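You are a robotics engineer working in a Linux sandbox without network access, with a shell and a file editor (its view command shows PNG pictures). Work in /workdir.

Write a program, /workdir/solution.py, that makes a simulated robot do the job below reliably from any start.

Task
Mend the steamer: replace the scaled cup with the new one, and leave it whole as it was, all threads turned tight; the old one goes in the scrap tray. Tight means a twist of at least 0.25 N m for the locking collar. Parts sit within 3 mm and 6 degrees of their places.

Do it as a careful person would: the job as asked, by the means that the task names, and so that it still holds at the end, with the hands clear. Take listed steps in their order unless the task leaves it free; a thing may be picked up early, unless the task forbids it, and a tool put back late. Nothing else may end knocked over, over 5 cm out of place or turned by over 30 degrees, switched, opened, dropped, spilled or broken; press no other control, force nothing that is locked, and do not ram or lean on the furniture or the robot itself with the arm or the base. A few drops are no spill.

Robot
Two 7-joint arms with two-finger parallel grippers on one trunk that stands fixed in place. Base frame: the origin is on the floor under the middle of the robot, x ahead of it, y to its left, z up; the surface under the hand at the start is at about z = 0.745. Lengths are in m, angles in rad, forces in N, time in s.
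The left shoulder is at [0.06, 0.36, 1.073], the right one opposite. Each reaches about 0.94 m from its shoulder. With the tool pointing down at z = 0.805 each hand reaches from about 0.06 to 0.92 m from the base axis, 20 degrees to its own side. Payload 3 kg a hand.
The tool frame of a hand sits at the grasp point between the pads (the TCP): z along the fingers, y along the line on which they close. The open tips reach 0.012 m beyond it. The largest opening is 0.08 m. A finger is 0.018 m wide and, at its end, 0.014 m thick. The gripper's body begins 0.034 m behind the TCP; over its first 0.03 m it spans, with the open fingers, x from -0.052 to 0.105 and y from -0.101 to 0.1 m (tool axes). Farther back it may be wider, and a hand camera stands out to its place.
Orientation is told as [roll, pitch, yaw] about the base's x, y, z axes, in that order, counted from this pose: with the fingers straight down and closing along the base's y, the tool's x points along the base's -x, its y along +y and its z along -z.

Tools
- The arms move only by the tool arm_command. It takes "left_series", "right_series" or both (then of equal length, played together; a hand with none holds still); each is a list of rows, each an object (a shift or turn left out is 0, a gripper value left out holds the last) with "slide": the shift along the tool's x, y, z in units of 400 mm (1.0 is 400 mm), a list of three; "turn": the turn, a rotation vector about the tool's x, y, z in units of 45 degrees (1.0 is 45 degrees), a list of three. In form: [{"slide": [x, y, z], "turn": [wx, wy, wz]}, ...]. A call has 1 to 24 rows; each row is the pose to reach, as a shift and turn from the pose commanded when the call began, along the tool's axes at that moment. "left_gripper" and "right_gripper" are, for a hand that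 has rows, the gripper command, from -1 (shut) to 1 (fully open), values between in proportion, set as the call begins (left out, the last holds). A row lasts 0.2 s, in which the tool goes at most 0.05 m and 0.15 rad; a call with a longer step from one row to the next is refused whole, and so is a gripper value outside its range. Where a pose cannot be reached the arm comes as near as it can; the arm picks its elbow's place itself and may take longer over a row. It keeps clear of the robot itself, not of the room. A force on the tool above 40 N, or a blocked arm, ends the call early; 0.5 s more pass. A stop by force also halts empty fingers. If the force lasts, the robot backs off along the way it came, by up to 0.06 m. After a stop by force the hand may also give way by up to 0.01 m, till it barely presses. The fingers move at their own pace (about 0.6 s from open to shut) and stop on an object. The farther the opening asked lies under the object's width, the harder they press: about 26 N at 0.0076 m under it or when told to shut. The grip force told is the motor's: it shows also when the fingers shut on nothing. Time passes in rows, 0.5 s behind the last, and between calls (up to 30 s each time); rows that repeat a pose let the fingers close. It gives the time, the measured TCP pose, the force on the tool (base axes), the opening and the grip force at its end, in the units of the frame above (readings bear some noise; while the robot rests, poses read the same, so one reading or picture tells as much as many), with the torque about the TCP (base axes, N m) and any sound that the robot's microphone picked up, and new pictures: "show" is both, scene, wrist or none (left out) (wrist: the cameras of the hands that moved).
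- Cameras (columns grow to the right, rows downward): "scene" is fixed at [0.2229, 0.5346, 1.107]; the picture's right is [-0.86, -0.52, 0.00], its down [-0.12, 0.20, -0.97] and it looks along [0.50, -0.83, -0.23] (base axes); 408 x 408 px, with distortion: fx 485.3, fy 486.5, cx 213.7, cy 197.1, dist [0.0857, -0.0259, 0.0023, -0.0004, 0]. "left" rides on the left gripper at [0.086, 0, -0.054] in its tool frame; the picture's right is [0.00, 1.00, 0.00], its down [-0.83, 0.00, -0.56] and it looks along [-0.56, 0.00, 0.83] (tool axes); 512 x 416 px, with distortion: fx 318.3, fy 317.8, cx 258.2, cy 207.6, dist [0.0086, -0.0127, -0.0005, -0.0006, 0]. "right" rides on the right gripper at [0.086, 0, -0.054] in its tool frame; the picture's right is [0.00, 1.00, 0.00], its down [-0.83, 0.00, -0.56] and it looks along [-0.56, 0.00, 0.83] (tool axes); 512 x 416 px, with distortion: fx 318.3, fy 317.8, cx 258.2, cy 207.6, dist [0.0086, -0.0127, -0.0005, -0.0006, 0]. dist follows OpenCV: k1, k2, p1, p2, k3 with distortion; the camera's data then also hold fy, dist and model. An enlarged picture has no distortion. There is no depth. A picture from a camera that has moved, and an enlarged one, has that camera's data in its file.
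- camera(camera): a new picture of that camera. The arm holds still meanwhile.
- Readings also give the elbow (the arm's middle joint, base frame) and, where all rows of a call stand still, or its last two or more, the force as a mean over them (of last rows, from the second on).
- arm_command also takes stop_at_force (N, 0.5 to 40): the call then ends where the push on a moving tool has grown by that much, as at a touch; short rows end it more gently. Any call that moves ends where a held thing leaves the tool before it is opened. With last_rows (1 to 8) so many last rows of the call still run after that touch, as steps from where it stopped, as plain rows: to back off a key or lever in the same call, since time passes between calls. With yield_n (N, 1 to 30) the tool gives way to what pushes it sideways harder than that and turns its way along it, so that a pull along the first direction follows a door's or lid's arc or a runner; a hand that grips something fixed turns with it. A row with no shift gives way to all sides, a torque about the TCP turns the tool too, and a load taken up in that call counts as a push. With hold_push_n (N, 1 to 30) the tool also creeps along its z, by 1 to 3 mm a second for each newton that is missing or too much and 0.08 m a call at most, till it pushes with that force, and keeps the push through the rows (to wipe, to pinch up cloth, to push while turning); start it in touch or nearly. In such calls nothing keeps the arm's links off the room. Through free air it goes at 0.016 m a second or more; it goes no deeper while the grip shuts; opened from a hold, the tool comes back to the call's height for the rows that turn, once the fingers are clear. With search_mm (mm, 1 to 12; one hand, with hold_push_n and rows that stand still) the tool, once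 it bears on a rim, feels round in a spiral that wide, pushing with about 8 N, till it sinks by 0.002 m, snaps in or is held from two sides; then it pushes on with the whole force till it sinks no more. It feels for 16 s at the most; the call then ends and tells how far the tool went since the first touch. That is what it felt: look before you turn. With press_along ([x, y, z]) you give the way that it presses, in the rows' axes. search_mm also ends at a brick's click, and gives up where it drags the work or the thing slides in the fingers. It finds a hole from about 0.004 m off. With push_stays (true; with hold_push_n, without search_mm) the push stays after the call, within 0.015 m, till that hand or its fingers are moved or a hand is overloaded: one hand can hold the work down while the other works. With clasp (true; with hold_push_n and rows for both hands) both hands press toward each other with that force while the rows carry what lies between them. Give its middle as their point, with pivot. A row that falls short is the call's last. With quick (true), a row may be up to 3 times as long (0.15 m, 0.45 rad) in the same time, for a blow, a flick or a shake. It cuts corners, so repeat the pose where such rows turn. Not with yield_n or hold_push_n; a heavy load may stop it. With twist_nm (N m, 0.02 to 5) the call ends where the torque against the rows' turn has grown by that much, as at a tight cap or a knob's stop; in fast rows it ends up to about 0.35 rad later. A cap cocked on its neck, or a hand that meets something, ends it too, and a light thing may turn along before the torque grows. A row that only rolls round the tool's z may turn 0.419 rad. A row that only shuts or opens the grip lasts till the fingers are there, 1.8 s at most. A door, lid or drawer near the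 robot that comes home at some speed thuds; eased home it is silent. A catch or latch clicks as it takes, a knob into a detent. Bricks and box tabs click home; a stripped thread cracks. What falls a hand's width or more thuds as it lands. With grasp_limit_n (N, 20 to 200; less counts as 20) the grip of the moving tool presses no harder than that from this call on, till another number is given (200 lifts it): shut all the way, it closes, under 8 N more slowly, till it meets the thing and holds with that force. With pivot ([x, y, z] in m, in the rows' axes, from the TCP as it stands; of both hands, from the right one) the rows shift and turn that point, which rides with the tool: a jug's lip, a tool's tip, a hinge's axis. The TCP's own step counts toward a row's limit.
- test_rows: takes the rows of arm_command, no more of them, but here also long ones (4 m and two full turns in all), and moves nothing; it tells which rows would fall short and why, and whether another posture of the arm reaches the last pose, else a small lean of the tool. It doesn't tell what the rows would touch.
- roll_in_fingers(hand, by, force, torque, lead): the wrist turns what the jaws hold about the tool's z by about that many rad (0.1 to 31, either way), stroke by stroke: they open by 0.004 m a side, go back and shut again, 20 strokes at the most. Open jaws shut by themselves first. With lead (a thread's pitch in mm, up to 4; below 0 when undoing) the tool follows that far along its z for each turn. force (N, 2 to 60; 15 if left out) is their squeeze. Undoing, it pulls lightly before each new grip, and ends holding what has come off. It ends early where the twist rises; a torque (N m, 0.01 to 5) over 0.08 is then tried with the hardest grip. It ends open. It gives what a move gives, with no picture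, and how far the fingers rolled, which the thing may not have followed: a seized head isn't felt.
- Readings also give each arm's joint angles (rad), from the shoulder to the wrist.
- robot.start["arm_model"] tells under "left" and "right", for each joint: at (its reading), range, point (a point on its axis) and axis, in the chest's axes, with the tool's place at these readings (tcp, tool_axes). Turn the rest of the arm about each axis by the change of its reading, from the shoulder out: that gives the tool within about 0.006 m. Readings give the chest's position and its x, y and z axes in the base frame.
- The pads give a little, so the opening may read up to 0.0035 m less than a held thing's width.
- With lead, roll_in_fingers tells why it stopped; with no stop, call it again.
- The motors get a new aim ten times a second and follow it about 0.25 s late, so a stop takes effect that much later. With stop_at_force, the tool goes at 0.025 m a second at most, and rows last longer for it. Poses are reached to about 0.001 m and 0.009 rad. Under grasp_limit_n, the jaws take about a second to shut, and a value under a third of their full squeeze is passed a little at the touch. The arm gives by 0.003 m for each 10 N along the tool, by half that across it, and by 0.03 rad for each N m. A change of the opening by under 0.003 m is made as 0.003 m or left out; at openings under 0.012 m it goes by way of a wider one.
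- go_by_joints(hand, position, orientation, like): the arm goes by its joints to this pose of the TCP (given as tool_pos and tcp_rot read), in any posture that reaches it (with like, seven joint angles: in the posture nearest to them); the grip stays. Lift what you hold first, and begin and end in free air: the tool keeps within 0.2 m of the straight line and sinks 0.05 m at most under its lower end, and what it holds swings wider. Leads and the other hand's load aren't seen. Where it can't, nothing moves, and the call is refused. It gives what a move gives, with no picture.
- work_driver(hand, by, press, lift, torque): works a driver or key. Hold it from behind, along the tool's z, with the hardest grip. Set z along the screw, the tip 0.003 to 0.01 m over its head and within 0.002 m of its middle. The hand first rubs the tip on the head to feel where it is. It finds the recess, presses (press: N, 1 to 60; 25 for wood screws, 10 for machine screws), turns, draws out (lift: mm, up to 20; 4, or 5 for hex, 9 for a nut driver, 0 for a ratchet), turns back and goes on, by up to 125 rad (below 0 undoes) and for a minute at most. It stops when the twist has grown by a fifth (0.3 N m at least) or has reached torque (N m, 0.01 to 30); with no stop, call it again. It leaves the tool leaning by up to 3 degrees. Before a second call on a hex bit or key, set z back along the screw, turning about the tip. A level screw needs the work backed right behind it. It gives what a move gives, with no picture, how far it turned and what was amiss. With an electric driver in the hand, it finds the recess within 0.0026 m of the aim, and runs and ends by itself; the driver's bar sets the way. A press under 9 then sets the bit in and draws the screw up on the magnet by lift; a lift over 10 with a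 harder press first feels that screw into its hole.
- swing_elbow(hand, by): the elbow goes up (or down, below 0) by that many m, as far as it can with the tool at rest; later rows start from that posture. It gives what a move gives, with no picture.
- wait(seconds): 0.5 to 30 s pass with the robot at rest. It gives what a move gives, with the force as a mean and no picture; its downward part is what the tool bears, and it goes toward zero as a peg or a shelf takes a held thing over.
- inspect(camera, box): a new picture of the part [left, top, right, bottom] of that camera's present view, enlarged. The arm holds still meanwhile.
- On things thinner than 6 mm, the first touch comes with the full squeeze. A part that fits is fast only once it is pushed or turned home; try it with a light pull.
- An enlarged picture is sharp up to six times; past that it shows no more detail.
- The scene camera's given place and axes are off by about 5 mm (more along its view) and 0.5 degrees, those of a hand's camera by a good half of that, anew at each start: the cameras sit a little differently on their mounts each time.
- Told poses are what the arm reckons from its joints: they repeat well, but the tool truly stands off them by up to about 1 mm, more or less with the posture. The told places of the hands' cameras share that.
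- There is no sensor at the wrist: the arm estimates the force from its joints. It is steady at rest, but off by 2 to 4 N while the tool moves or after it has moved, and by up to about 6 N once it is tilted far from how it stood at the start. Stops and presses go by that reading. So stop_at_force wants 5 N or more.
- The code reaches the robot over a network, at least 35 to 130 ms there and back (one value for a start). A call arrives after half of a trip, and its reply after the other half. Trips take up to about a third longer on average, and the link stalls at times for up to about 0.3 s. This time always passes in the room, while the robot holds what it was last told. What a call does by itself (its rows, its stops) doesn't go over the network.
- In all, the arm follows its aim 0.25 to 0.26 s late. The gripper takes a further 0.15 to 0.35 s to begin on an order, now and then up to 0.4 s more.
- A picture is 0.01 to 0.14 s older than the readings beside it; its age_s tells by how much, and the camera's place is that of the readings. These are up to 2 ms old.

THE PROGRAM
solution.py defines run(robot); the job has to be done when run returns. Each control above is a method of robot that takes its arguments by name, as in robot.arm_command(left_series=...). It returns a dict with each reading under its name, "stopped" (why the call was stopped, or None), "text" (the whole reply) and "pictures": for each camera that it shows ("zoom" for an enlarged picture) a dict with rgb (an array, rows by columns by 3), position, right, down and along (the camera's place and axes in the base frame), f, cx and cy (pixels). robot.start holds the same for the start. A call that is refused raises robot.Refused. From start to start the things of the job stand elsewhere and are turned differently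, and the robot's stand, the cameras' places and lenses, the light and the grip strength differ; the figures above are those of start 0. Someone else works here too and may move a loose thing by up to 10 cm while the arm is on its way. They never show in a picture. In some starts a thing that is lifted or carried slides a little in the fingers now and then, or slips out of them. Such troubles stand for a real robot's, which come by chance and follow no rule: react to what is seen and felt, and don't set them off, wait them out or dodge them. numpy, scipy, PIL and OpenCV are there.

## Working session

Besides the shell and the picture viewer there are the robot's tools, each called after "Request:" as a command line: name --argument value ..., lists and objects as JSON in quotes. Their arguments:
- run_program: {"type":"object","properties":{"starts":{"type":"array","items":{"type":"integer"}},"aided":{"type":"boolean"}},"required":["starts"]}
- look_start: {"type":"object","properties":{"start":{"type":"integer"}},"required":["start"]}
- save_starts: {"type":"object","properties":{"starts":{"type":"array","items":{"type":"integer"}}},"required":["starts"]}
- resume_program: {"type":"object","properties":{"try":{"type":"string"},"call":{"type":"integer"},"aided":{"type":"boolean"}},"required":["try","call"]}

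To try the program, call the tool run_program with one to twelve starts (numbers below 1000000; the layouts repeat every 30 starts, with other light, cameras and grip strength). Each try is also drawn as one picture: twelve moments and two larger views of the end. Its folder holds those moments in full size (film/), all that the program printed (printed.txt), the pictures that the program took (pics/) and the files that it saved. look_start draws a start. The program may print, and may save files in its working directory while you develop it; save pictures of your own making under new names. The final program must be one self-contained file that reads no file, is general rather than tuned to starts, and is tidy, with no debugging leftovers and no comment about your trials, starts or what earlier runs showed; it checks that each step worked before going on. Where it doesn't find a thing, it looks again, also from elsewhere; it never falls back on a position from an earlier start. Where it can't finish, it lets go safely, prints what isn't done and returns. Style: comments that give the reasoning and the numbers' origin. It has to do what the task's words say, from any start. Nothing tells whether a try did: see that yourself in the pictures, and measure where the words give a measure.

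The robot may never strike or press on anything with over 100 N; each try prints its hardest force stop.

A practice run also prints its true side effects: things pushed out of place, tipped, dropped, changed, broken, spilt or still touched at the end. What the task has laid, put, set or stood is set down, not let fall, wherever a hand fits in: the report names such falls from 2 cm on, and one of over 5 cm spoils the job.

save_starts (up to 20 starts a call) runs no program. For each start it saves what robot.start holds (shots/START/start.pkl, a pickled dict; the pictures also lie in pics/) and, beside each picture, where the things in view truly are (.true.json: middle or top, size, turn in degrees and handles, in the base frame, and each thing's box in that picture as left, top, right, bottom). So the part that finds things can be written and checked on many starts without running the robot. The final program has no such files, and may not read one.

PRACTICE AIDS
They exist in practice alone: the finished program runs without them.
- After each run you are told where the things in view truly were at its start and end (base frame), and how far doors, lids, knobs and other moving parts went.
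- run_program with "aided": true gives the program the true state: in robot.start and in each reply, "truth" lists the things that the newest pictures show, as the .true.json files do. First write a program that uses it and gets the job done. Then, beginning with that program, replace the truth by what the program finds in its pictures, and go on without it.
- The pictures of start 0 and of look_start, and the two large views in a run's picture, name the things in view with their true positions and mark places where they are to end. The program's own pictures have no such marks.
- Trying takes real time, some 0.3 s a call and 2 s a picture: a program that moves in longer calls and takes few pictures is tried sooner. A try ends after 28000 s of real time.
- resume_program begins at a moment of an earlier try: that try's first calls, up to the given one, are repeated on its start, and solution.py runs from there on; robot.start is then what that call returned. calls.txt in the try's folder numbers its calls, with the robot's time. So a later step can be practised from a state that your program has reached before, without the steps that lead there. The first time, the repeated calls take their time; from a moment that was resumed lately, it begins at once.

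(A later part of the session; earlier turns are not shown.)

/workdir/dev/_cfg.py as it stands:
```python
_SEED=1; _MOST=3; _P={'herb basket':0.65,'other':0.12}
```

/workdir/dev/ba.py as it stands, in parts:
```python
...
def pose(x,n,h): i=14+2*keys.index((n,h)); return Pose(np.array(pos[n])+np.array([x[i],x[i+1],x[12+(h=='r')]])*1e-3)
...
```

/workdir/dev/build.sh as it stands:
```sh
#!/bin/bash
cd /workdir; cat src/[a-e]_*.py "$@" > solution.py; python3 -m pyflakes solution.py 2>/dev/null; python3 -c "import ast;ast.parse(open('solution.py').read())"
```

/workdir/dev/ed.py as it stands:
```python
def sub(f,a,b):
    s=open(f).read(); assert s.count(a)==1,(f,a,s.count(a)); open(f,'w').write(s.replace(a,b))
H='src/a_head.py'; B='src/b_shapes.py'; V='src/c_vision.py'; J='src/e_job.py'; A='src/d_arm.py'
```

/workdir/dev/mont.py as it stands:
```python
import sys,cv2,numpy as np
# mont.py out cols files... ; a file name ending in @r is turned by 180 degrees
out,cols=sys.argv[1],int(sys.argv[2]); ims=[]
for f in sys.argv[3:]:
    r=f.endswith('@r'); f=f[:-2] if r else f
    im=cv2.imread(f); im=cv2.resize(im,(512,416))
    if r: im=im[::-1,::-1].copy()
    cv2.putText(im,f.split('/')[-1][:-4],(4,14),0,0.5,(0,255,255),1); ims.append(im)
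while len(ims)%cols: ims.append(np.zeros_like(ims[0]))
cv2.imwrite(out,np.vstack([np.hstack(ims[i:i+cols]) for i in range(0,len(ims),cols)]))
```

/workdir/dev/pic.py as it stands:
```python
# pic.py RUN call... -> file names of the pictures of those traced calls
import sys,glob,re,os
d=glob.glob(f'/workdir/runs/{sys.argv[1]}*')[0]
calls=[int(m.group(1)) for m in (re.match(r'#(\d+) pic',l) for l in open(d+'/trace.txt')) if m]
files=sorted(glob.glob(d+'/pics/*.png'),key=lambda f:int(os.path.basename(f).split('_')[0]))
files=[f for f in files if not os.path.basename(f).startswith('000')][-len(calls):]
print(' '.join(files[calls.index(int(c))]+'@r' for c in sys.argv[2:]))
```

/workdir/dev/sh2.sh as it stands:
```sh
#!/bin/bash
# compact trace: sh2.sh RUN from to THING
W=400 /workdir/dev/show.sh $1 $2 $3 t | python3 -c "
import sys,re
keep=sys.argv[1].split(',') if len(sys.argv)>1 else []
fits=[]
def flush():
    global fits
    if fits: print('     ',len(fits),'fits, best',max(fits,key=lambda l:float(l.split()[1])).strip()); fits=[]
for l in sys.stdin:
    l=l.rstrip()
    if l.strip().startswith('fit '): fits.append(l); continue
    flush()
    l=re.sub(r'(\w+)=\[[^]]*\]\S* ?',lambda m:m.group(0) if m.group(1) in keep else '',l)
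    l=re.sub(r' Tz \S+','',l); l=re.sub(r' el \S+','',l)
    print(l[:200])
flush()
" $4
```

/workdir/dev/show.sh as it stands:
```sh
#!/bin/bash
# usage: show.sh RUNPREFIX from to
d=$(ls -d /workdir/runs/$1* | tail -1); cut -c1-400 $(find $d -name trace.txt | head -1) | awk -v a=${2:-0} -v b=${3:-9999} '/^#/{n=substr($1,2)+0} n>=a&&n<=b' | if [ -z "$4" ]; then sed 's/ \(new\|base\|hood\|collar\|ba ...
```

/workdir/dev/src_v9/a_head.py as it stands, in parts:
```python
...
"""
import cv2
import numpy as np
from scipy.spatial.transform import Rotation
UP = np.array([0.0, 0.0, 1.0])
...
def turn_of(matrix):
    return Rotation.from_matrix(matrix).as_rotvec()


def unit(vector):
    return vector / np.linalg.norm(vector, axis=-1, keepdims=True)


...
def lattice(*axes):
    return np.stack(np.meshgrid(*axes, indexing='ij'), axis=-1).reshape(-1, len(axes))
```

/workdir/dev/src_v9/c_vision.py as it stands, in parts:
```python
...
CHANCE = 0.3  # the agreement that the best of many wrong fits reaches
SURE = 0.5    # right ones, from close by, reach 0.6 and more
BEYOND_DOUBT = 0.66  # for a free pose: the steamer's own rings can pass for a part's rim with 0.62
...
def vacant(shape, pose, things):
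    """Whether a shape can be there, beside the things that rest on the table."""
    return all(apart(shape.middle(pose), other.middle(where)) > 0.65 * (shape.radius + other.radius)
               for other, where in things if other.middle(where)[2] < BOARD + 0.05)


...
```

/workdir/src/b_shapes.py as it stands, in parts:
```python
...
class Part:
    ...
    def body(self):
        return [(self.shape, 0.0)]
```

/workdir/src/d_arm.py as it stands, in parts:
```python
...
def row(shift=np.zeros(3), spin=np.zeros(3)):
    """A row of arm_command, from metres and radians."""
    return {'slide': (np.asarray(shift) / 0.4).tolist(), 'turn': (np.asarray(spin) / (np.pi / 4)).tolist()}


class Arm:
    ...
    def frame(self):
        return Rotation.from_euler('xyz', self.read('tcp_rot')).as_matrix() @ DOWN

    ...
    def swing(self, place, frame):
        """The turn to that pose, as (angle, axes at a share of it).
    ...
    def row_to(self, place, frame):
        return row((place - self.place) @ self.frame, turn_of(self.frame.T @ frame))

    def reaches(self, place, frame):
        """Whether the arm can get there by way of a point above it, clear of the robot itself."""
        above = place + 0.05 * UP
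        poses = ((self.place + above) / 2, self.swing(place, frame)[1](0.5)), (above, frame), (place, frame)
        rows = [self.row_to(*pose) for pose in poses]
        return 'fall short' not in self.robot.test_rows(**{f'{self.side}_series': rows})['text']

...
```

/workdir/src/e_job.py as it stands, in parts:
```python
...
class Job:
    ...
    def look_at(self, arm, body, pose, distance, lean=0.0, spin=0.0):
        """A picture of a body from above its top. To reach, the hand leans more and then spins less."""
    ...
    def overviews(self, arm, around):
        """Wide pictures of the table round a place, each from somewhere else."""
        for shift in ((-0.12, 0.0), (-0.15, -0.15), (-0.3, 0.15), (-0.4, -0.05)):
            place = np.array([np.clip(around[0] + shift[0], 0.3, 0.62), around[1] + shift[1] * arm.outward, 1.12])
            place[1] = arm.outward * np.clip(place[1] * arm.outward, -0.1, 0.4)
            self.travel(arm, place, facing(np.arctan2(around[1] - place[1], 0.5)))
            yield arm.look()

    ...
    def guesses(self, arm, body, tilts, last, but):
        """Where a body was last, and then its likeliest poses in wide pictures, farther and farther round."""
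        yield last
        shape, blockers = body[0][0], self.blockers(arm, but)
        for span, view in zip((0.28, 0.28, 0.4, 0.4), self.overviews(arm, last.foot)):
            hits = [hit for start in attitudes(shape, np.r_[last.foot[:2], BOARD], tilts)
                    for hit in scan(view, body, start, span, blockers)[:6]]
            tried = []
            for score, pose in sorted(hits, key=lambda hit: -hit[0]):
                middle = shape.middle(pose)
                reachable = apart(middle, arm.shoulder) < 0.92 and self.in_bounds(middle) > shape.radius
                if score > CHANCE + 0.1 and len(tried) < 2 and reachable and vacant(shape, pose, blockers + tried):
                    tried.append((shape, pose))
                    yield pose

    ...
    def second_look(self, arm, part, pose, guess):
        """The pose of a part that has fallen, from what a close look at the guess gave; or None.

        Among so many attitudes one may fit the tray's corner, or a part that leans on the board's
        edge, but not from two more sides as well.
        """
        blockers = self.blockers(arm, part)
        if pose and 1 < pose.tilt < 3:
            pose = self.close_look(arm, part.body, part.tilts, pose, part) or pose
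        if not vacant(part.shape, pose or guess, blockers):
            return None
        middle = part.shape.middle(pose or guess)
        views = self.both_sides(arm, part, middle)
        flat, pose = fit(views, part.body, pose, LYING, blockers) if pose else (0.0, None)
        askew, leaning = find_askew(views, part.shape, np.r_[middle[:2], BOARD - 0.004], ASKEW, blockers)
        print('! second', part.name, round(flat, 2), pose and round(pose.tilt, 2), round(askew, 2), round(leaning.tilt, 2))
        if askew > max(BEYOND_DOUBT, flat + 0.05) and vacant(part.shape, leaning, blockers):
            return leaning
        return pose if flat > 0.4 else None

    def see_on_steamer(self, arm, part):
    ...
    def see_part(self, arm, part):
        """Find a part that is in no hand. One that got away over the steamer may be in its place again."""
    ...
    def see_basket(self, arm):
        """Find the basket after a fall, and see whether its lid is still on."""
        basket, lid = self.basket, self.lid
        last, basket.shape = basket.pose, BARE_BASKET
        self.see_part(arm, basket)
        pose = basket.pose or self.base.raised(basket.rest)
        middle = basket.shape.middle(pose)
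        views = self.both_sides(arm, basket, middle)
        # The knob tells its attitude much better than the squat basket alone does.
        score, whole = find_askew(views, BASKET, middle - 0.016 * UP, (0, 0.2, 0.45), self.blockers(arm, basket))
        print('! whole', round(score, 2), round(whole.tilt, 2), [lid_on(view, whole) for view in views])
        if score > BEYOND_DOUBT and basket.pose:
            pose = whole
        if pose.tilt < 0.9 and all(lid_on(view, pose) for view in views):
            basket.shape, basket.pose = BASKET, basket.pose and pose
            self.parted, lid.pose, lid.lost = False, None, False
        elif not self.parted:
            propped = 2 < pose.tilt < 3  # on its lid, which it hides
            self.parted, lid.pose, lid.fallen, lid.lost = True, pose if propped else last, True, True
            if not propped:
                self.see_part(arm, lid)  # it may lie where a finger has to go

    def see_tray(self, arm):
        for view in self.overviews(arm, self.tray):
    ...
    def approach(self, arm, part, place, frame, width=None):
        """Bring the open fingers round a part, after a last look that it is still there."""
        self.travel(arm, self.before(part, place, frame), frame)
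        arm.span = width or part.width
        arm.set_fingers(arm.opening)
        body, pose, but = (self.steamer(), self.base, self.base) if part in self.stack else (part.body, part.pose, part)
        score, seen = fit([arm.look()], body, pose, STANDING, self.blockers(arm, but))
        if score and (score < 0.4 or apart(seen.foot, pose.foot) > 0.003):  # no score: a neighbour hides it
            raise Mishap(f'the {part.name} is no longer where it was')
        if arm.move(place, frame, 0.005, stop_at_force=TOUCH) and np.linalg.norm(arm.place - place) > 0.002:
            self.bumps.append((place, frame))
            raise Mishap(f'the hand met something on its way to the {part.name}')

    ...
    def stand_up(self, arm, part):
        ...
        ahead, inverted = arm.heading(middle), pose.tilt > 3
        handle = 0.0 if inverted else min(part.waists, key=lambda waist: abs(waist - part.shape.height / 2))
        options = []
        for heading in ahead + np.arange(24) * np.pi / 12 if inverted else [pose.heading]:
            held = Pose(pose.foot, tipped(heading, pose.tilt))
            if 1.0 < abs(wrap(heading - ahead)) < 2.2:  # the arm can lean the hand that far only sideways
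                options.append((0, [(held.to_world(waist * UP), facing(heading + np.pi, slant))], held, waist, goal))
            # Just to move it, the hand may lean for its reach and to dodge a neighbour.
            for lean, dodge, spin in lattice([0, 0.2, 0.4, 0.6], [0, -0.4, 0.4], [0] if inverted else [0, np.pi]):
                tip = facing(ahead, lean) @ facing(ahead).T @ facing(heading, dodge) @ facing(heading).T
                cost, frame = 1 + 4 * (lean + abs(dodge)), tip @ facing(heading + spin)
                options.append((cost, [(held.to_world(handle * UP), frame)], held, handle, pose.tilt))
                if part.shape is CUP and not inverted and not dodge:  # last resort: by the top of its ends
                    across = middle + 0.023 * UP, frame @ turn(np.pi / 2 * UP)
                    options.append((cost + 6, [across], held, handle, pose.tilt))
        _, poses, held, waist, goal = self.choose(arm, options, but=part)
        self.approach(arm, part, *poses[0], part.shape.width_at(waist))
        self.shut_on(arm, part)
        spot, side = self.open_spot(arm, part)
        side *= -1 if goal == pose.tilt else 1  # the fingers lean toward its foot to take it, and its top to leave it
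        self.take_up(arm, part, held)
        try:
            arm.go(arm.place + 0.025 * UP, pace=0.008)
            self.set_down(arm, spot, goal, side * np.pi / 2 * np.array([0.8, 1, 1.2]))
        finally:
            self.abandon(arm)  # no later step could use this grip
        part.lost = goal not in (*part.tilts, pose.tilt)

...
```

Request:
resume_program --try "061_start198" --call 348 --aided true

```text
start 198: the program ran to its end; ended at 752 s after 87 calls; force stops 0; side effects: none; picture: runs/066_start198/film.png
truly, at the start (base frame, m): new cup middle [0.639, 0.153, 0.781], turned 46.0 degrees; vent lid middle [0.71, 0.01, 0.872], turned -90.0 degrees; locking collar middle [0.71, 0.01, 0.866], turned -90.0 degrees; face hood middle [0.71, 0.01, 0.935], turned -90.0 degrees; scrap top [0.625, -0.265, 0.758], turned -90.0 degrees; scrap tray middle [0.625, -0.265, 0.765], turned -90.0 degrees; steamer base middle [0.71, 0.01, 0.796], turned -90.0 degrees
truly, at the end (base frame, m): vent lid middle [0.713, 0.008, 0.872], turned -90.0 degrees; locking collar middle [0.713, 0.008, 0.866], turned -8.0 degrees; face hood middle [0.945, 0.292, 0.787], turned -105.0 degrees; scaled cup middle [0.626, -0.263, 0.785], turned -110.0 degrees; scrap top [0.626, -0.265, 0.758], turned -90.0 degrees
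[10] ! second face hood 0.89 1.17 0.89 1.16
[10] ! fallen face hood [0.945 0.292 0.786] [67. -1.]
[11] put on the face hood: there is no room for the left hand
[24] ! second face hood 0.89 1.17 0.9 1.16
[24] ! fallen face hood [0.945 0.292 0.786] [67. -1.]
[25] put on the face hood: there is no room for the left hand
[38] ! second face hood 0.89 1.17 0.9 1.16
[38] ! fallen face hood [0.945 0.292 0.786] [67. -1.]
[39] put on the face hood: there is no room for the left hand
[52] ! second face hood 0.9 1.17 0.9 1.16
[52] ! fallen face hood [0.945 0.292 0.786] [67. -1.]
[53] put on the face hood: there is no room for the left hand
[66] ! second face hood 0.89 1.17 0.89 1.16
[66] ! fallen face hood [0.945 0.292 0.786] [67. -1.]
[67] put on the face hood: there is no room for the left hand
[80] ! second face hood 0.89 1.17 0.89 1.16
[80] ! fallen face hood [0.945 0.292 0.786] [67. -1.]
[81] put on the face hood: there is no room for the left hand
[87] Not done: put on the face hood; press the hood home; check the work
```

Request:
resume_program --try "061_start185" --call 100 --aided true

```text
start 185: the program ran to its end; ended at 1876 s after 571 calls; force stops 0; side effects: none; picture: runs/067_start185/film.png
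truly, at the start (base frame, m): new cup middle [0.695, 0.196, 0.781], turned -55.0 degrees; vent lid middle [0.71, -0.04, 0.872], turned -90.0 degrees; locking collar middle [0.71, -0.04, 0.866], turned -90.0 degrees; face hood middle [0.71, -0.04, 0.935], turned -90.0 degrees; scrap top [0.625, -0.315, 0.758], turned -90.0 degrees; scrap tray middle [0.625, -0.315, 0.765], turned -90.0 degrees
truly, at the end (base frame, m): new cup middle [0.695, 0.196, 0.781], turned -55.0 degrees; herb basket middle [0.491, -0.022, 0.759], turned 52.0 degrees; vent lid middle [0.43, 0.012, 0.76], turned -170.0 degrees; locking collar middle [0.489, 0.179, 0.781], turned -71.0 degrees; face hood middle [0.359, 0.11, 0.789], turned -58.0 degrees; scaled cup middle [0.711, -0.039, 0.826], turned -88.0 degrees; scrap top [0.625, -0.315, 0.758], turned -90.0 degrees
the way where the herb basket was to stand
[128] ! second vent lid 0.0 None 0.3 1.71
[134] ! second vent lid 0.0 None 0.5 2.38
[142] ! second vent lid 0.0 None 0.51 2.37
[148] ! second vent lid 0.0 None 0.25 1.73
[157] ! second vent lid 0.0 None 0.31 1.72
[163] ! second vent lid 0.0 None 0.25 1.43
[172] ! second vent lid 0.0 None 0.25 1.74
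[178] ! second vent lid 0.0 None 0.49 2.38
[178] take off the vent lid: the vent lid is not to be found
[191] ! second vent lid 0.0 None 0.33 1.42
[197] ! second vent lid 0.0 None 0.25 1.73
[206] ! second vent lid 0.0 None 0.54 2.37
[212] ! second vent lid 0.0 None 0.2 1.12
[224] ! second vent lid 0.0 None 0.27 1.71
[233] ! second vent lid 0.0 None 0.22 1.77
[243] ! second vent lid 0.0 None 0.26 1.73
[249] ! second vent lid 0.0 None 0.51 2.37
[249] take off the vent lid: the vent lid is not to be found
[262] ! second vent lid 0.0 None 0.47 2.37
[268] ! second vent lid 0.0 None 0.27 1.4
[276] ! second vent lid 0.0 None 0.52 2.38
[282] ! second vent lid 0.0 None 0.25 1.74
[292] ! second vent lid 0.0 None 0.31 1.71
[298] ! second vent lid 0.0 None 0.24 1.73
[311] ! second vent lid 0.0 None 0.29 1.74
[320] ! second vent lid 0.0 None 0.48 2.37
[320] take off the vent lid: the vent lid is not to be found
[339] ! second vent lid 0.0 None 0.3 1.69
[348] ! second vent lid 0.0 None 0.44 2.38
[360] ! second vent lid 0.0 None 0.47 2.38
[369] ! second vent lid 0.0 None 0.29 1.51
[380] ! second vent lid 0.0 None 0.3 1.72
[386] ! second vent lid 0.0 None 0.25 1.74
[397] ! second vent lid 0.0 None 0.21 1.84
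[406] ! second vent lid 0.0 None 0.48 2.37
[406] take off the vent lid: the vent lid is not to be found
[426] ! second vent lid 0.0 None 0.33 1.71
[436] ! second vent lid 0.0 None 0.17 2.28
[445] ! second vent lid 0.0 None 0.52 2.37
[452] ! second vent lid 0.0 None 0.26 1.75
[464] ! second vent lid 0.0 None 0.27 1.7
[473] ! second vent lid 0.0 None 0.2 1.13
[483] ! second vent lid 0.0 None 0.26 1.74
[489] ! second vent lid 0.0 None 0.52 2.37
[489] take off the vent lid: the vent lid is not to be found
[502] ! second vent lid 0.0 None 0.28 1.71
[508] ! second vent lid 0.0 None 0.5 2.37
[516] ! second vent lid 0.0 None 0.52 2.37
[522] ! second vent lid 0.0 None 0.25 1.74
[534] ! second vent lid 0.0 None 0.3 1.72
[543] ! second vent lid 0.0 None 0.32 1.45
[555] ! second vent lid 0.0 None 0.22 1.4
[564] ! second vent lid 0.0 None 0.23 1.14
[564] take off the vent lid: the vent lid is not to be found
[571] Not done: take off the vent lid
```

```bash
cd /workdir && head -16 runs/067_start185/printed.txt | cut -c1-150; dev/sh2.sh 067_start185 128 143 basket,lid | grep -a "pic\|fits" | cut -c1-170; dev/sh2.sh 065_start189 112 125 sca | cut -c1-200;  dev/sh2.sh 062_start189 43 50 sca | cut -c1-200; python3 dev/mont.py dev/m.png 3 $(python3 dev/pic.py 067_start185 130 132 134)
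```

```text
[6] ! second herb basket 0.0 None 0.8 2.26
[6] ! fallen herb basket [ 0.487 -0.029  0.773] [129. 173.]
[10] ! whole 0.32 0.11 [np.False_, np.False_]
[30] ! second herb basket 0.75 3.14 0.68 2.89
[30] ! fallen herb basket [ 0.47  -0.218  0.76 ] [180.   1.]
[34] ! whole 0.55 0.18 [np.False_, np.False_]
[59] ! second herb basket 0.0 None 0.1 2.05
[67] ! second herb basket 0.82 0.0 0.85 0.02
[67] ! fallen herb basket [ 0.456 -0.173  0.759] [0. 2.]
[71] ! whole 0.55 0.08 [np.False_, np.False_]
[84] take off the herb basket: something is in the way where the herb basket was to stand
[92] take off the herb basket: something is in the way where the herb basket was to stand
[100] take off the herb basket: something is in the way where the herb basket was to stand
[108] take off the herb basket: something is in the way where the herb basket was to stand
[128] ! second vent lid 0.0 None 0.3 1.71
[134] ! second vent lid 0.0 None 0.5 2.38
#128 pic right look_at<both_sides<second_look basket=[0.491 -0.022 0.759]y52 lid=[0.430 0.012 0.760]136y-170 
      111 fits, best fit 0.49 [0.6735 -0.2976 0.7680]
#130 pic right look_at<close_look<see_part basket=[0.491 -0.022 0.759]y52 lid=[0.430 0.012 0.760]136y-170 
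      51 fits, best fit 0.51 [0.4297 0.0052 0.7446]
#132 pic right look_at<both_sides<second_look basket=[0.491 -0.022 0.759]y52 lid=[0.430 0.012 0.760]136y-170 
#134 pic right look_at<both_sides<second_look basket=[0.491 -0.022 0.759]y52 lid=[0.430 0.012 0.760]136y-170 
      111 fits, best fit 0.50 [0.4300 0.0220 0.7692]
#136 pic right overviews<guesses<see_part basket=[0.491 -0.022 0.759]y52 lid=[0.430 0.012 0.760]136y-170 
#138 pic right look_at<close_look<see_part basket=[0.491 -0.022 0.759]y52 lid=[0.430 0.012 0.760]136y-170 
      50 fits, best fit 0.48 [0.4306 0.0226 0.7681]
#140 pic right look_at<both_sides<second_look basket=[0.491 -0.022 0.759]y52 lid=[0.430 0.012 0.760]136y-170 
#142 pic right look_at<both_sides<second_look basket=[0.491 -0.022 0.759]y52 lid=[0.430 0.012 0.760]136y-170 
      111 fits, best fit 0.51 [0.4300 0.0220 0.7692]
#112 520.5 r go<let_go<set_down [0.6905 -0.4800 0.8203] [0.02 0.99 1.34] F [-0 -2 4] w 0.0722 q[0.4 0.9 -0.5 1.6 -0.6 1.1 -0.9]
#113 524.4 r go<travel<look_at [0.6773 -0.5188 0.8788] [-0.00 0.00 -0.26] F [-1 -1 0] w 0.0722 q[0.1 0.5 -0.3 1.9 0.2 0.8 -0.1]
#114 pic right look_at<close_look<see_part sca=[0.681 -0.515 0.772]y95 
      4 fits, best fit 0.74 [0.6806 -0.5152 0.7443]
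#116 526.1 r go<travel<approach [0.6807 -0.5154 0.8246] [0.00 -0.00 -0.24] F [-0 -1 1] w 0.0722 q[0.0 0.6 -0.3 1.9 0.3 0.7 -0.2]
#117 526.9 r set_fingers<approach<grasp [0.6806 -0.5154 0.8248] [0.00 -0.00 -0.24] F [-0 -2 1] w 0.0722 q[0.0 0.6 -0.3 1.9 0.3 0.7 -0.2]
#118 pic right approach<grasp<fetch sca=[0.681 -0.515 0.772]y95 
      1 fits, best fit 0.68 [0.6807 -0.5150 0.7438]
#119 529.1 r approach<grasp<fetch [0.6812 -0.5155 0.7978] [-0.00 0.00 -0.24] F [-1 -0 0] w 0.0722 q[0.0 0.7 -0.3 1.8 0.3 0.6 -0.2]
#120 530.8 r set_fingers<shut_on<grasp [0.6812 -0.5154 0.7978] [-0.00 0.00 -0.24] F [-1 -0 0] w 0.0514 q[0.0 0.7 -0.3 1.8 0.3 0.6 -0.2]
#121 532.6 r go<fetch<scrap [0.6806 -0.5152 0.8223] [-0.00 0.00 -0.24] F [-0 0 -0] w 0.0514 q[0.1 0.7 -0.3 1.9 0.3 0.7 -0.2]
#123 534.0 r go<travel<set_down [0.6804 -0.5148 0.8576] [-0.00 0.00 -0.24] F [-2 0 1] w 0.0514 q[0.1 0.6 -0.3 1.9 0.3 0.7 -0.2]
#124 535.4 r go<travel<set_down [0.6624 -0.4279 0.8571] [-0.01 -0.00 -0.10] F [-0 -1 1] w 0.0056 q[0.2 0.5 -0.3 2.0 0.2 0.7 -0.1] stopped in row 4 (right hand): the held thing left the tool; the comma
scrap the scaled cup: the scaled cup slipped out of the fingers
#125 537.1 l back_off<attempt<run [0.3403 0.3802 1.1427] [0.00 -0.00 -0.00] F [2 1 -2] w 0.0707 q[0.0 -0.9 -0.1 2.6 -0.1 1.4 -0.0]
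#44 403.9 r go<travel<approach [0.5021 0.0869 0.8311] [0.00 -0.40 2.13] F [-2 -1 1] w 0.071 q[0.1 0.7 0.6 2.0 0.0 0.6 -1.5]
#45 404.8 r set_fingers<approach<stand_up [0.5020 0.0870 0.8313] [0.00 -0.40 2.13] F [-2 -1 1] w 0.071 q[0.1 0.7 0.6 2.0 0.0 0.6 -1.5]
#46 pic right approach<stand_up<find_upright sca=[0.495 0.099 0.772]180y160 
      1 fits, best fit 0.60 [0.4952 0.0991 0.7976]
#47 407.4 r approach<stand_up<find_upright [0.4948 0.0987 0.7977] [0.00 -0.41 2.12] F [-2 -1 2] w 0.071 q[0.2 0.8 0.6 1.9 0.0 0.5 -1.5]
#48 409.4 r set_fingers<shut_on<stand_up [0.4949 0.0986 0.7977] [0.00 -0.40 2.12] F [-2 -1 2] w 0.0514 q[0.2 0.8 0.6 1.9 0.0 0.5 -1.5]
#49 411.2 r go<stand_up<find_upright [0.4954 0.0992 0.8230] [0.00 -0.41 2.12] F [-2 -1 2] w 0.0414 q[0.2 0.7 0.6 1.9 0.0 0.5 -1.5] stopped in row 5 (right hand): the held thing left the tool; the comm
scrap the scaled cup: the scaled cup slipped out of the fingers
#50 412.8 l back_off<attempt<run [0.3404 0.3801 1.1427] [0.00 -0.00 -0.00] F [0 -1 -2] w 0.0707 q[0.0 -0.9 -0.1 2.6 -0.1 1.4 -0.0]
```

View /workdir/dev/m.png

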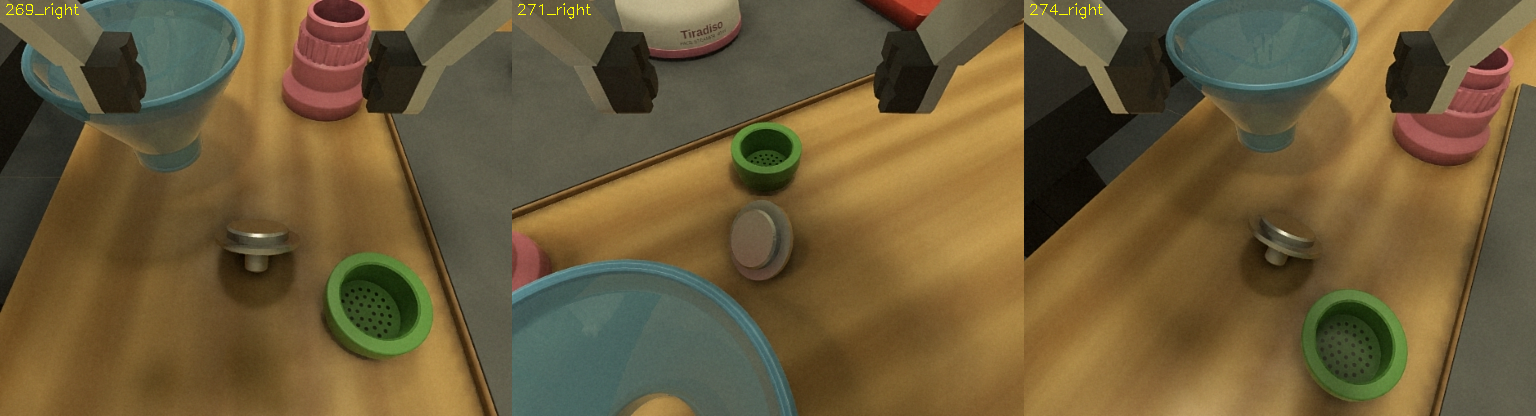

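```bash
cd /workdir && python3 - <<'E'
import sys; sys.path.insert(0,'dev')
from ed import *
sub(J,"""        if askew > max(BEYOND_DOUBT, flat + 0.05) and vacant(part.shape, leaning, blockers):
            return leaning
        return pose if flat > 0.4 else None
""","""        usual = min(abs(leaning.tilt - tilt) for tilt in part.tilts) < 0.03  # a wrong fit would not end just so
        if askew > max(LIKELY if usual else BEYOND_DOUBT, flat + 0.05) and vacant(part.shape, leaning, blockers):
            return leaning
        return pose if flat > LIKELY else None
""")
sub(V,"SURE = 0.5    #","LIKELY = 0.4  # enough to bear out what is expected anyway\nSURE = 0.5    #")
sub(J,"(score < 0.4 or","(score < LIKELY or")
sub(J,"score > CHANCE + 0.1 and","score > LIKELY and")
sub(J,"""        elif not self.parted:
            propped = 2 < pose.tilt < 3  # on its lid, which it hides
            self.parted, lid.pose, lid.fallen, lid.lost = True, pose if propped else last, True, True
            if not propped:
                self.see_part(arm, lid)  # it may lie where a finger has to go
""","""            return
        if not self.parted:
            self.parted, lid.pose, lid.fallen, lid.lost = True, last, True, True
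        if not 2 < pose.tilt < 3:  # at such a tilt the basket rests on its lid, and hides it
            with contextlib.suppress(Mishap):
                self.see_part(arm, lid)  # it may lie where a finger has to go
""")
sub(H,"import cv2\n","import contextlib\n\nimport cv2\n")
sub(J,"lattice([0, 0.2, 0.4, 0.6], [0, -0.4, 0.4]","lattice(np.arange(0, 0.9, 0.2), [0, -0.4, 0.4]")
sub(J,"side * np.pi / 2 * np.array([0.8, 1, 1.2]))","side * np.pi / 2 * np.array([0.8, 1, 1.2, 2.8, 3, 3.2]))")
E
dev/build.sh dev/trace.py dev/_res.py
```

```text
(no output)
```

Request:
resume_program --try "061_start198" --call 348 --aided true

```text
start 198: the program ran to its end; ended at 753 s after 93 calls; force stops 0; side effects: none; picture: runs/068_start198/film.png
truly, at the start (base frame, m): new cup middle [0.639, 0.153, 0.781], turned 46.0 degrees; vent lid middle [0.71, 0.01, 0.872], turned -90.0 degrees; locking collar middle [0.71, 0.01, 0.866], turned -90.0 degrees; face hood middle [0.71, 0.01, 0.935], turned -90.0 degrees; scrap top [0.625, -0.265, 0.758], turned -90.0 degrees; scrap tray middle [0.625, -0.265, 0.765], turned -90.0 degrees; steamer base middle [0.71, 0.01, 0.796], turned -90.0 degrees
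truly, at the end (base frame, m): vent lid middle [0.713, 0.008, 0.872], turned -90.0 degrees; locking collar middle [0.713, 0.008, 0.866], turned -8.0 degrees; face hood middle [0.945, 0.292, 0.787], turned -105.0 degrees; scaled cup middle [0.626, -0.263, 0.785], turned -110.0 degrees; scrap top [0.626, -0.265, 0.758], turned -90.0 degrees
[10] ! second face hood 0.89 1.17 0.9 1.16
[10] ! fallen face hood [0.945 0.292 0.786] [67. -1.]
[12] put on the face hood: there is no room for the left hand
[25] ! second face hood 0.9 1.17 0.9 1.16
[25] ! fallen face hood [0.945 0.292 0.786] [67. -1.]
[27] put on the face hood: there is no room for the left hand
[40] ! second face hood 0.9 1.17 0.9 1.16
[40] ! fallen face hood [0.945 0.292 0.785] [67. -1.]
[42] put on the face hood: there is no room for the left hand
[55] ! second face hood 0.9 1.17 0.9 1.16
[55] ! fallen face hood [0.945 0.292 0.786] [67. -1.]
[57] put on the face hood: there is no room for the left hand
[70] ! second face hood 0.89 1.17 0.89 1.16
[70] ! fallen face hood [0.945 0.292 0.786] [67. -1.]
[72] put on the face hood: there is no room for the left hand
[85] ! second face hood 0.88 1.17 0.88 1.16
[85] ! fallen face hood [0.945 0.292 0.786] [67. -1.]
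[87] put on the face hood: there is no room for the left hand
[93] Not done: put on the face hood; press the hood home; check the work
```

Request:
resume_program --try "061_start185" --call 100 --aided true

```text
start 185: the program ran to its end; ended at 968 s after 297 calls; force stops 0; side effects: none; picture: runs/069_start185/film.png
truly, at the start (base frame, m): new cup middle [0.695, 0.196, 0.781], turned -55.0 degrees; vent lid middle [0.71, -0.04, 0.872], turned -90.0 degrees; locking collar middle [0.71, -0.04, 0.866], turned -90.0 degrees; face hood middle [0.71, -0.04, 0.935], turned -90.0 degrees; scrap top [0.625, -0.315, 0.758], turned -90.0 degrees; scrap tray middle [0.625, -0.315, 0.765], turned -90.0 degrees
truly, at the end (base frame, m): new cup middle [0.695, 0.196, 0.781], turned -55.0 degrees; herb basket middle [0.489, -0.022, 0.759], turned 70.0 degrees; vent lid middle [0.43, -0.009, 0.76], turned 172.0 degrees; locking collar middle [0.489, 0.179, 0.781], turned -71.0 degrees; face hood middle [0.359, 0.11, 0.789], turned -58.0 degrees; scaled cup middle [0.711, -0.039, 0.826], turned -88.0 degrees; scrap top [0.625, -0.315, 0.758], turned -90.0 degrees
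[6] ! second herb basket 0.0 None 0.81 2.26
[6] ! fallen herb basket [ 0.487 -0.029  0.774] [129. 173.]
[10] ! whole 0.31 0.24 [np.False_, np.False_]
[30] ! second herb basket 0.72 3.14 0.66 2.88
[30] ! fallen herb basket [ 0.458 -0.224  0.76 ] [180.   1.]
[34] ! whole 0.56 0.17 [np.False_, np.False_]
[40] ! second vent lid 0.0 None 0.18 0.27
[48] ! second vent lid 0.0 None 0.3 1.73
[54] ! second vent lid 0.0 None 0.26 1.75
[62] ! second vent lid 0.0 None 0.29 1.71
[68] ! second vent lid 0.0 None 0.24 1.74
[77] ! second vent lid 0.0 None 0.23 1.14
[84] ! second vent lid 0.0 None 0.32 1.7
[93] ! second vent lid 0.0 None 0.27 1.73
[99] ! second vent lid 0.0 None 0.06 1.2
[126] ! second herb basket 0.67 1.29 0.72 1.33
[126] ! fallen herb basket [ 0.457 -0.216  0.77 ] [ 76. -71.]
[130] ! whole 0.29 0.05 [np.False_, np.False_]
[136] ! second vent lid 0.0 None 0.25 0.49
[144] ! second vent lid 0.0 None 0.31 1.71
[152] ! second vent lid -0.03 2.37 0.15 2.02
[160] ! second vent lid 0.0 None 0.24 1.38
[166] ! second vent lid 0.0 None 0.24 1.73
[174] ! second vent lid 0.0 None 0.32 1.72
[180] ! second vent lid 0.0 None 0.24 1.15
[189] ! second vent lid 0.0 None 0.26 1.73
[195] ! second vent lid 0.0 None 0.24 1.13
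[238] ! second vent lid 0.59 2.37 0.6 2.39
[238] ! fallen vent lid [ 0.43  -0.008  0.76 ] [136.  -0.]
[238] take off the vent lid: there is no room for the right hand
[249] ! second vent lid 0.58 2.37 0.6 2.39
[249] ! fallen vent lid [ 0.43  -0.008  0.759] [136.  -0.]
[249] take off the vent lid: there is no room for the right hand
[260] ! second vent lid 0.59 2.37 0.59 2.39
[260] ! fallen vent lid [ 0.43  -0.008  0.76 ] [136.  -1.]
[260] take off the vent lid: there is no room for the right hand
[271] ! second vent lid 0.56 2.37 0.59 2.38
[271] ! fallen vent lid [ 0.43  -0.008  0.76 ] [136.  -0.]
[271] take off the vent lid: there is no room for the right hand
[282] ! second vent lid 0.57 2.37 0.59 2.39
[282] ! fallen vent lid [ 0.43  -0.008  0.76 ] [136.  -0.]
[282] take off the vent lid: there is no room for the right hand
[293] ! second vent lid 0.62 2.37 0.61 2.39
[293] ! fallen vent lid [ 0.43  -0.008  0.76 ] [136.  -0.]
[293] take off the vent lid: there is no room for the right hand
[297] Not done: take off the vent lid
```

```bash
cd /workdir && W=400 dev/show.sh 068_start198 10 12 | grep -v "^ *fit" | cut -c1-400; sed -n 11,12p runs/068_start198/calls.txt | cut -c1-300
```

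```text
#10 pic left look_at<both_sides<second_look lid=[0.713 0.008 0.872]y-90
! second face hood 0.89 1.17 0.9 1.16
! fallen face hood [0.945 0.292 0.786] [67. -1.]
#11 test left hand would fall short: row 2, 3 (row 2: joint 7 at its end (1 is at the shoulder); short by 0.005 m and 0.227 rad; another posture of the arm rea
#12 test left hand would fall short: row 2, 3 (row 2: joint 7 at its end (1 is at the shoulder); short by 0.004 m and 0.209 rad; another posture of the arm rea
put on the face hood: there is no room for the left hand
11 27.1 s camera
12 30.2 s arm_command
```

```bash
cd /workdir && python3 - <<'E'
import sys; sys.path.insert(0,'dev')
from ed import *
sub(A,"""        above = place + 0.05 * UP
        poses = ((self.place + above) / 2, self.swing(place, frame)[1](0.5)), (above, frame), (place, frame)
        rows = [self.row_to(*pose) for pose in poses]
""","""        half, whole = (turn_of(self.frame.T @ self.swing(place, frame)[1](share)) for share in (0.5, 1))
        if half @ whole < 0:  # the long way round
            whole -= 2 * np.pi * unit(whole)
        shift, rise = (place - self.place) @ self.frame, 0.05 * UP @ self.frame
        rows = [row((shift + rise) / 2, half), row(shift + rise, whole), row(shift, whole)]
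""")
sub(J,'''        """Where a body was last, and then its likeliest poses in wide pictures, farther and farther round."""
        yield last
        shape, blockers = body[0][0], self.blockers(arm, but)
        for span, view in zip((0.28, 0.28, 0.4, 0.4), self.overviews(arm, last.foot)):
''','''        """Where a body was last, and then its likeliest poses in wide pictures, farther and farther round."""
        yield last
        shape, blockers, tried = body[0][0], self.blockers(arm, but), []
        nearby = (self.look_at(arm, body, last, 0.27, spin=spin) for spin in (0.8, -0.8))
        views = itertools.chain(nearby, self.overviews(arm, last.foot))
        for span, view in zip((0.12, 0.16, 0.28, 0.28, 0.4, 0.4), views):
''')
sub(J,"""            tried = []
            for score, pose in sorted(hits, key=lambda hit: -hit[0]):
""","""            limit = len(tried) + 2
            for score, pose in sorted(hits, key=lambda hit: -hit[0]):
""")
sub(J,"len(tried) < 2 and reachable","len(tried) < limit and reachable")
sub(H,"import contextlib\n","import contextlib\nimport itertools\n")
E
grep -n "row_to" src/*.py; dev/build.sh dev/trace.py dev/_res.py
```

```text
src/d_arm.py:83:    def row_to(self, place, frame):
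src/d_arm.py:145:            rows = [self.row_to(self.place + share * (place - self.place), axes(share)) for share in shares]
```

Request:
resume_program --try "061_start198" --call 348 --aided true

```text
start 198: the program ran to its end; ended at 747 s after 85 calls; force stops 0; side effects: none; picture: runs/070_start198/film.png
truly, at the start (base frame, m): new cup middle [0.639, 0.153, 0.781], turned 46.0 degrees; vent lid middle [0.71, 0.01, 0.872], turned -90.0 degrees; locking collar middle [0.71, 0.01, 0.866], turned -90.0 degrees; face hood middle [0.71, 0.01, 0.935], turned -90.0 degrees; scrap top [0.625, -0.265, 0.758], turned -90.0 degrees; scrap tray middle [0.625, -0.265, 0.765], turned -90.0 degrees; steamer base middle [0.71, 0.01, 0.796], turned -90.0 degrees
truly, at the end (base frame, m): vent lid middle [0.713, 0.008, 0.872], turned -90.0 degrees; locking collar middle [0.714, 0.008, 0.866], turned -8.0 degrees; face hood middle [0.714, 0.008, 0.935], turned 131.0 degrees; scaled cup middle [0.626, -0.263, 0.785], turned -110.0 degrees; scrap top [0.626, -0.265, 0.758], turned -90.0 degrees
[10] ! second face hood 0.89 1.17 0.9 1.16
[10] ! fallen face hood [0.945 0.292 0.786] [67. -1.]
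[29] put on the face hood: there is no room for the left hand
[41] ! second face hood 0.8 1.17 0.84 1.16
[41] ! fallen face hood [0.786 0.39  0.787] [67. 77.]
```

Request:
resume_program --try "061_start185" --call 100 --aided true

```text
start 185: the program ran to its end; ended at 480 s after 159 calls; force stops 0; side effects: none; picture: runs/071_start185/film.png
truly, at the start (base frame, m): new cup middle [0.695, 0.196, 0.781], turned -55.0 degrees; vent lid middle [0.71, -0.04, 0.872], turned -90.0 degrees; locking collar middle [0.71, -0.04, 0.866], turned -90.0 degrees; face hood middle [0.71, -0.04, 0.935], turned -90.0 degrees; scrap top [0.625, -0.315, 0.758], turned -90.0 degrees; scrap tray middle [0.625, -0.315, 0.765], turned -90.0 degrees
truly, at the end (base frame, m): new cup middle [0.695, 0.196, 0.781], turned -55.0 degrees; herb basket middle [0.489, -0.142, 0.759], turned -116.0 degrees; vent lid middle [0.49, 0.009, 0.758], turned -133.0 degrees; locking collar middle [0.489, 0.179, 0.781], turned -71.0 degrees; face hood middle [0.359, 0.11, 0.789], turned -58.0 degrees; scaled cup middle [0.711, -0.039, 0.826], turned -88.0 degrees; scrap top [0.625, -0.315, 0.758], turned -90.0 degrees
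[6] ! second herb basket 0.0 None 0.8 2.25
[6] ! fallen herb basket [ 0.487 -0.029  0.774] [129. 173.]
[10] ! whole 0.31 0.27 [np.False_, np.False_]
[30] ! second herb basket 0.73 3.14 0.65 2.88
[30] ! fallen herb basket [ 0.461 -0.224  0.76 ] [180.   1.]
[34] ! whole 0.54 0.18 [np.False_, np.False_]
[40] ! second vent lid 0.0 None 0.2 0.22
[48] ! second vent lid 0.0 None 0.59 2.38
[48] ! fallen vent lid [ 0.463 -0.023  0.759] [ 136. -178.]
[70] ! second herb basket 0.41 3.14 0.82 0.02
[70] ! fallen herb basket [ 0.465 -0.222  0.759] [ 1. 25.]
[90] ! second vent lid 0.0 None 0.56 2.38
[90] ! fallen vent lid [ 0.463 -0.023  0.76 ] [ 136. -179.]
[115] ! second vent lid 0.54 2.37 0.55 2.38
[115] ! fallen vent lid [ 0.48  -0.411  0.76 ] [136. -78.]
[140] ! second vent lid 0.78 0.0 0.8 0.01
[140] ! fallen vent lid [ 0.477 -0.449  0.759] [ 0. -5.]
```

```bash
cd /workdir && cp -r src dev/src_v10 && cat dev/drop2.py; cat dev/summ.py | head -30
```

```text
# development only: lets parts go in motion, at random points of their carries
_RNG=[None]; _PLAN={'left':None}; _COUNT=[0]
_take=Job.take_up
def _take2(job,arm,part,pose):
    if _RNG[0] is None: _RNG[0]=np.random.default_rng(int(job.robot.start['pictures']['scene']['rgb'].sum())+_SEED)
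    r=_RNG[0]; p=_P.get(part.name,_P['other']); go=r.random()<p and pose.tilt<0.8 and _COUNT[0]<_MOST and not part.fallen
    _PLAN['left']=r.uniform(0.01,0.42) if go else None
    _take(job,arm,part,pose)
Job.take_up=_take2
_move=Arm.move
def _move2(s,place,frame=None,pace=0.04,**k):
    if s.load and _PLAN['left'] is not None and not k:
        d=np.linalg.norm(place-s.place); frame=s.frame if frame is None else frame
        if d>_PLAN['left']:
            a=s.place; ax=s.swing(place,frame)[1]; sh=max(0,(_PLAN['left']-2*pace)/d); _PLAN['left']=None; _COUNT[0]+=1
            if sh*d>0.003: _move(s,a+(place-a)*sh,ax(sh),pace)
            print('! drop',s.load.name,(s.load_pose().foot-_JOB[0].base.foot).round(3))
            step=unit(place-s.place)*min(pace,np.linalg.norm(place-s.place)/3)
            s.play([s.row_to(s.place+step*i,s.frame) for i in (1,2,3)],0.075 if s.span>0.02 else 0.03)
            s.set_fingers(0.075 if s.span>0.02 else 0.03)
        _PLAN['left']-=d
    return _move(s,place,frame,pace,**k)
Arm.move=_move2
import pickle,json,glob,numpy as np,cv2
for s in range(30):
    d=pickle.load(open(f'shots/{s}/start.pkl','rb'))
    T={}
    for f in glob.glob(f'shots/{s}/pics/*.true.json'):
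        for t in json.load(open(f))['things']: T[t['name']]=t
    print('---',s,'L',d['left_tool_pos'],'R',d['right_tool_pos'],'scene',d['pictures']['scene']['position'], d['pictures']['scene']['rgb'].shape, d['pictures']['left']['f'],d['chest position'])
    for n,t in sorted(T.items()):
        if n=='scrap':continue
        print('   ',n,t.get('centre'),t['size'],t['yaw'],t.get('foot_top_z'))
for cam in ['scene','left','right']:
  for k in range(2):
    ims=[]
    for s in range(k*15,k*15+15):
        d=pickle.load(open(f'shots/{s}/start.pkl','rb'))
        im=cv2.resize(d['pictures'][cam]['rgb'][:,:,::-1],(400,400 if cam=='scene' else 325))
        cv2.putText(im,str(s),(5,25),0,0.8,(0,255,255),2); ims.append(im)
    cv2.imwrite(f'dev/{cam}{k}.png',np.vstack([np.hstack(ims[i*5:i*5+5]) for i in range(3)]))
```

```bash
cd /workdir && echo "_SEED=2; _MOST=3; _P={'herb basket':0.3,'other':0.3}" > dev/_cfg.py; dev/build.sh dev/trace.py dev/drop2.py dev/_cfg.py
```

```text
(no output)
```

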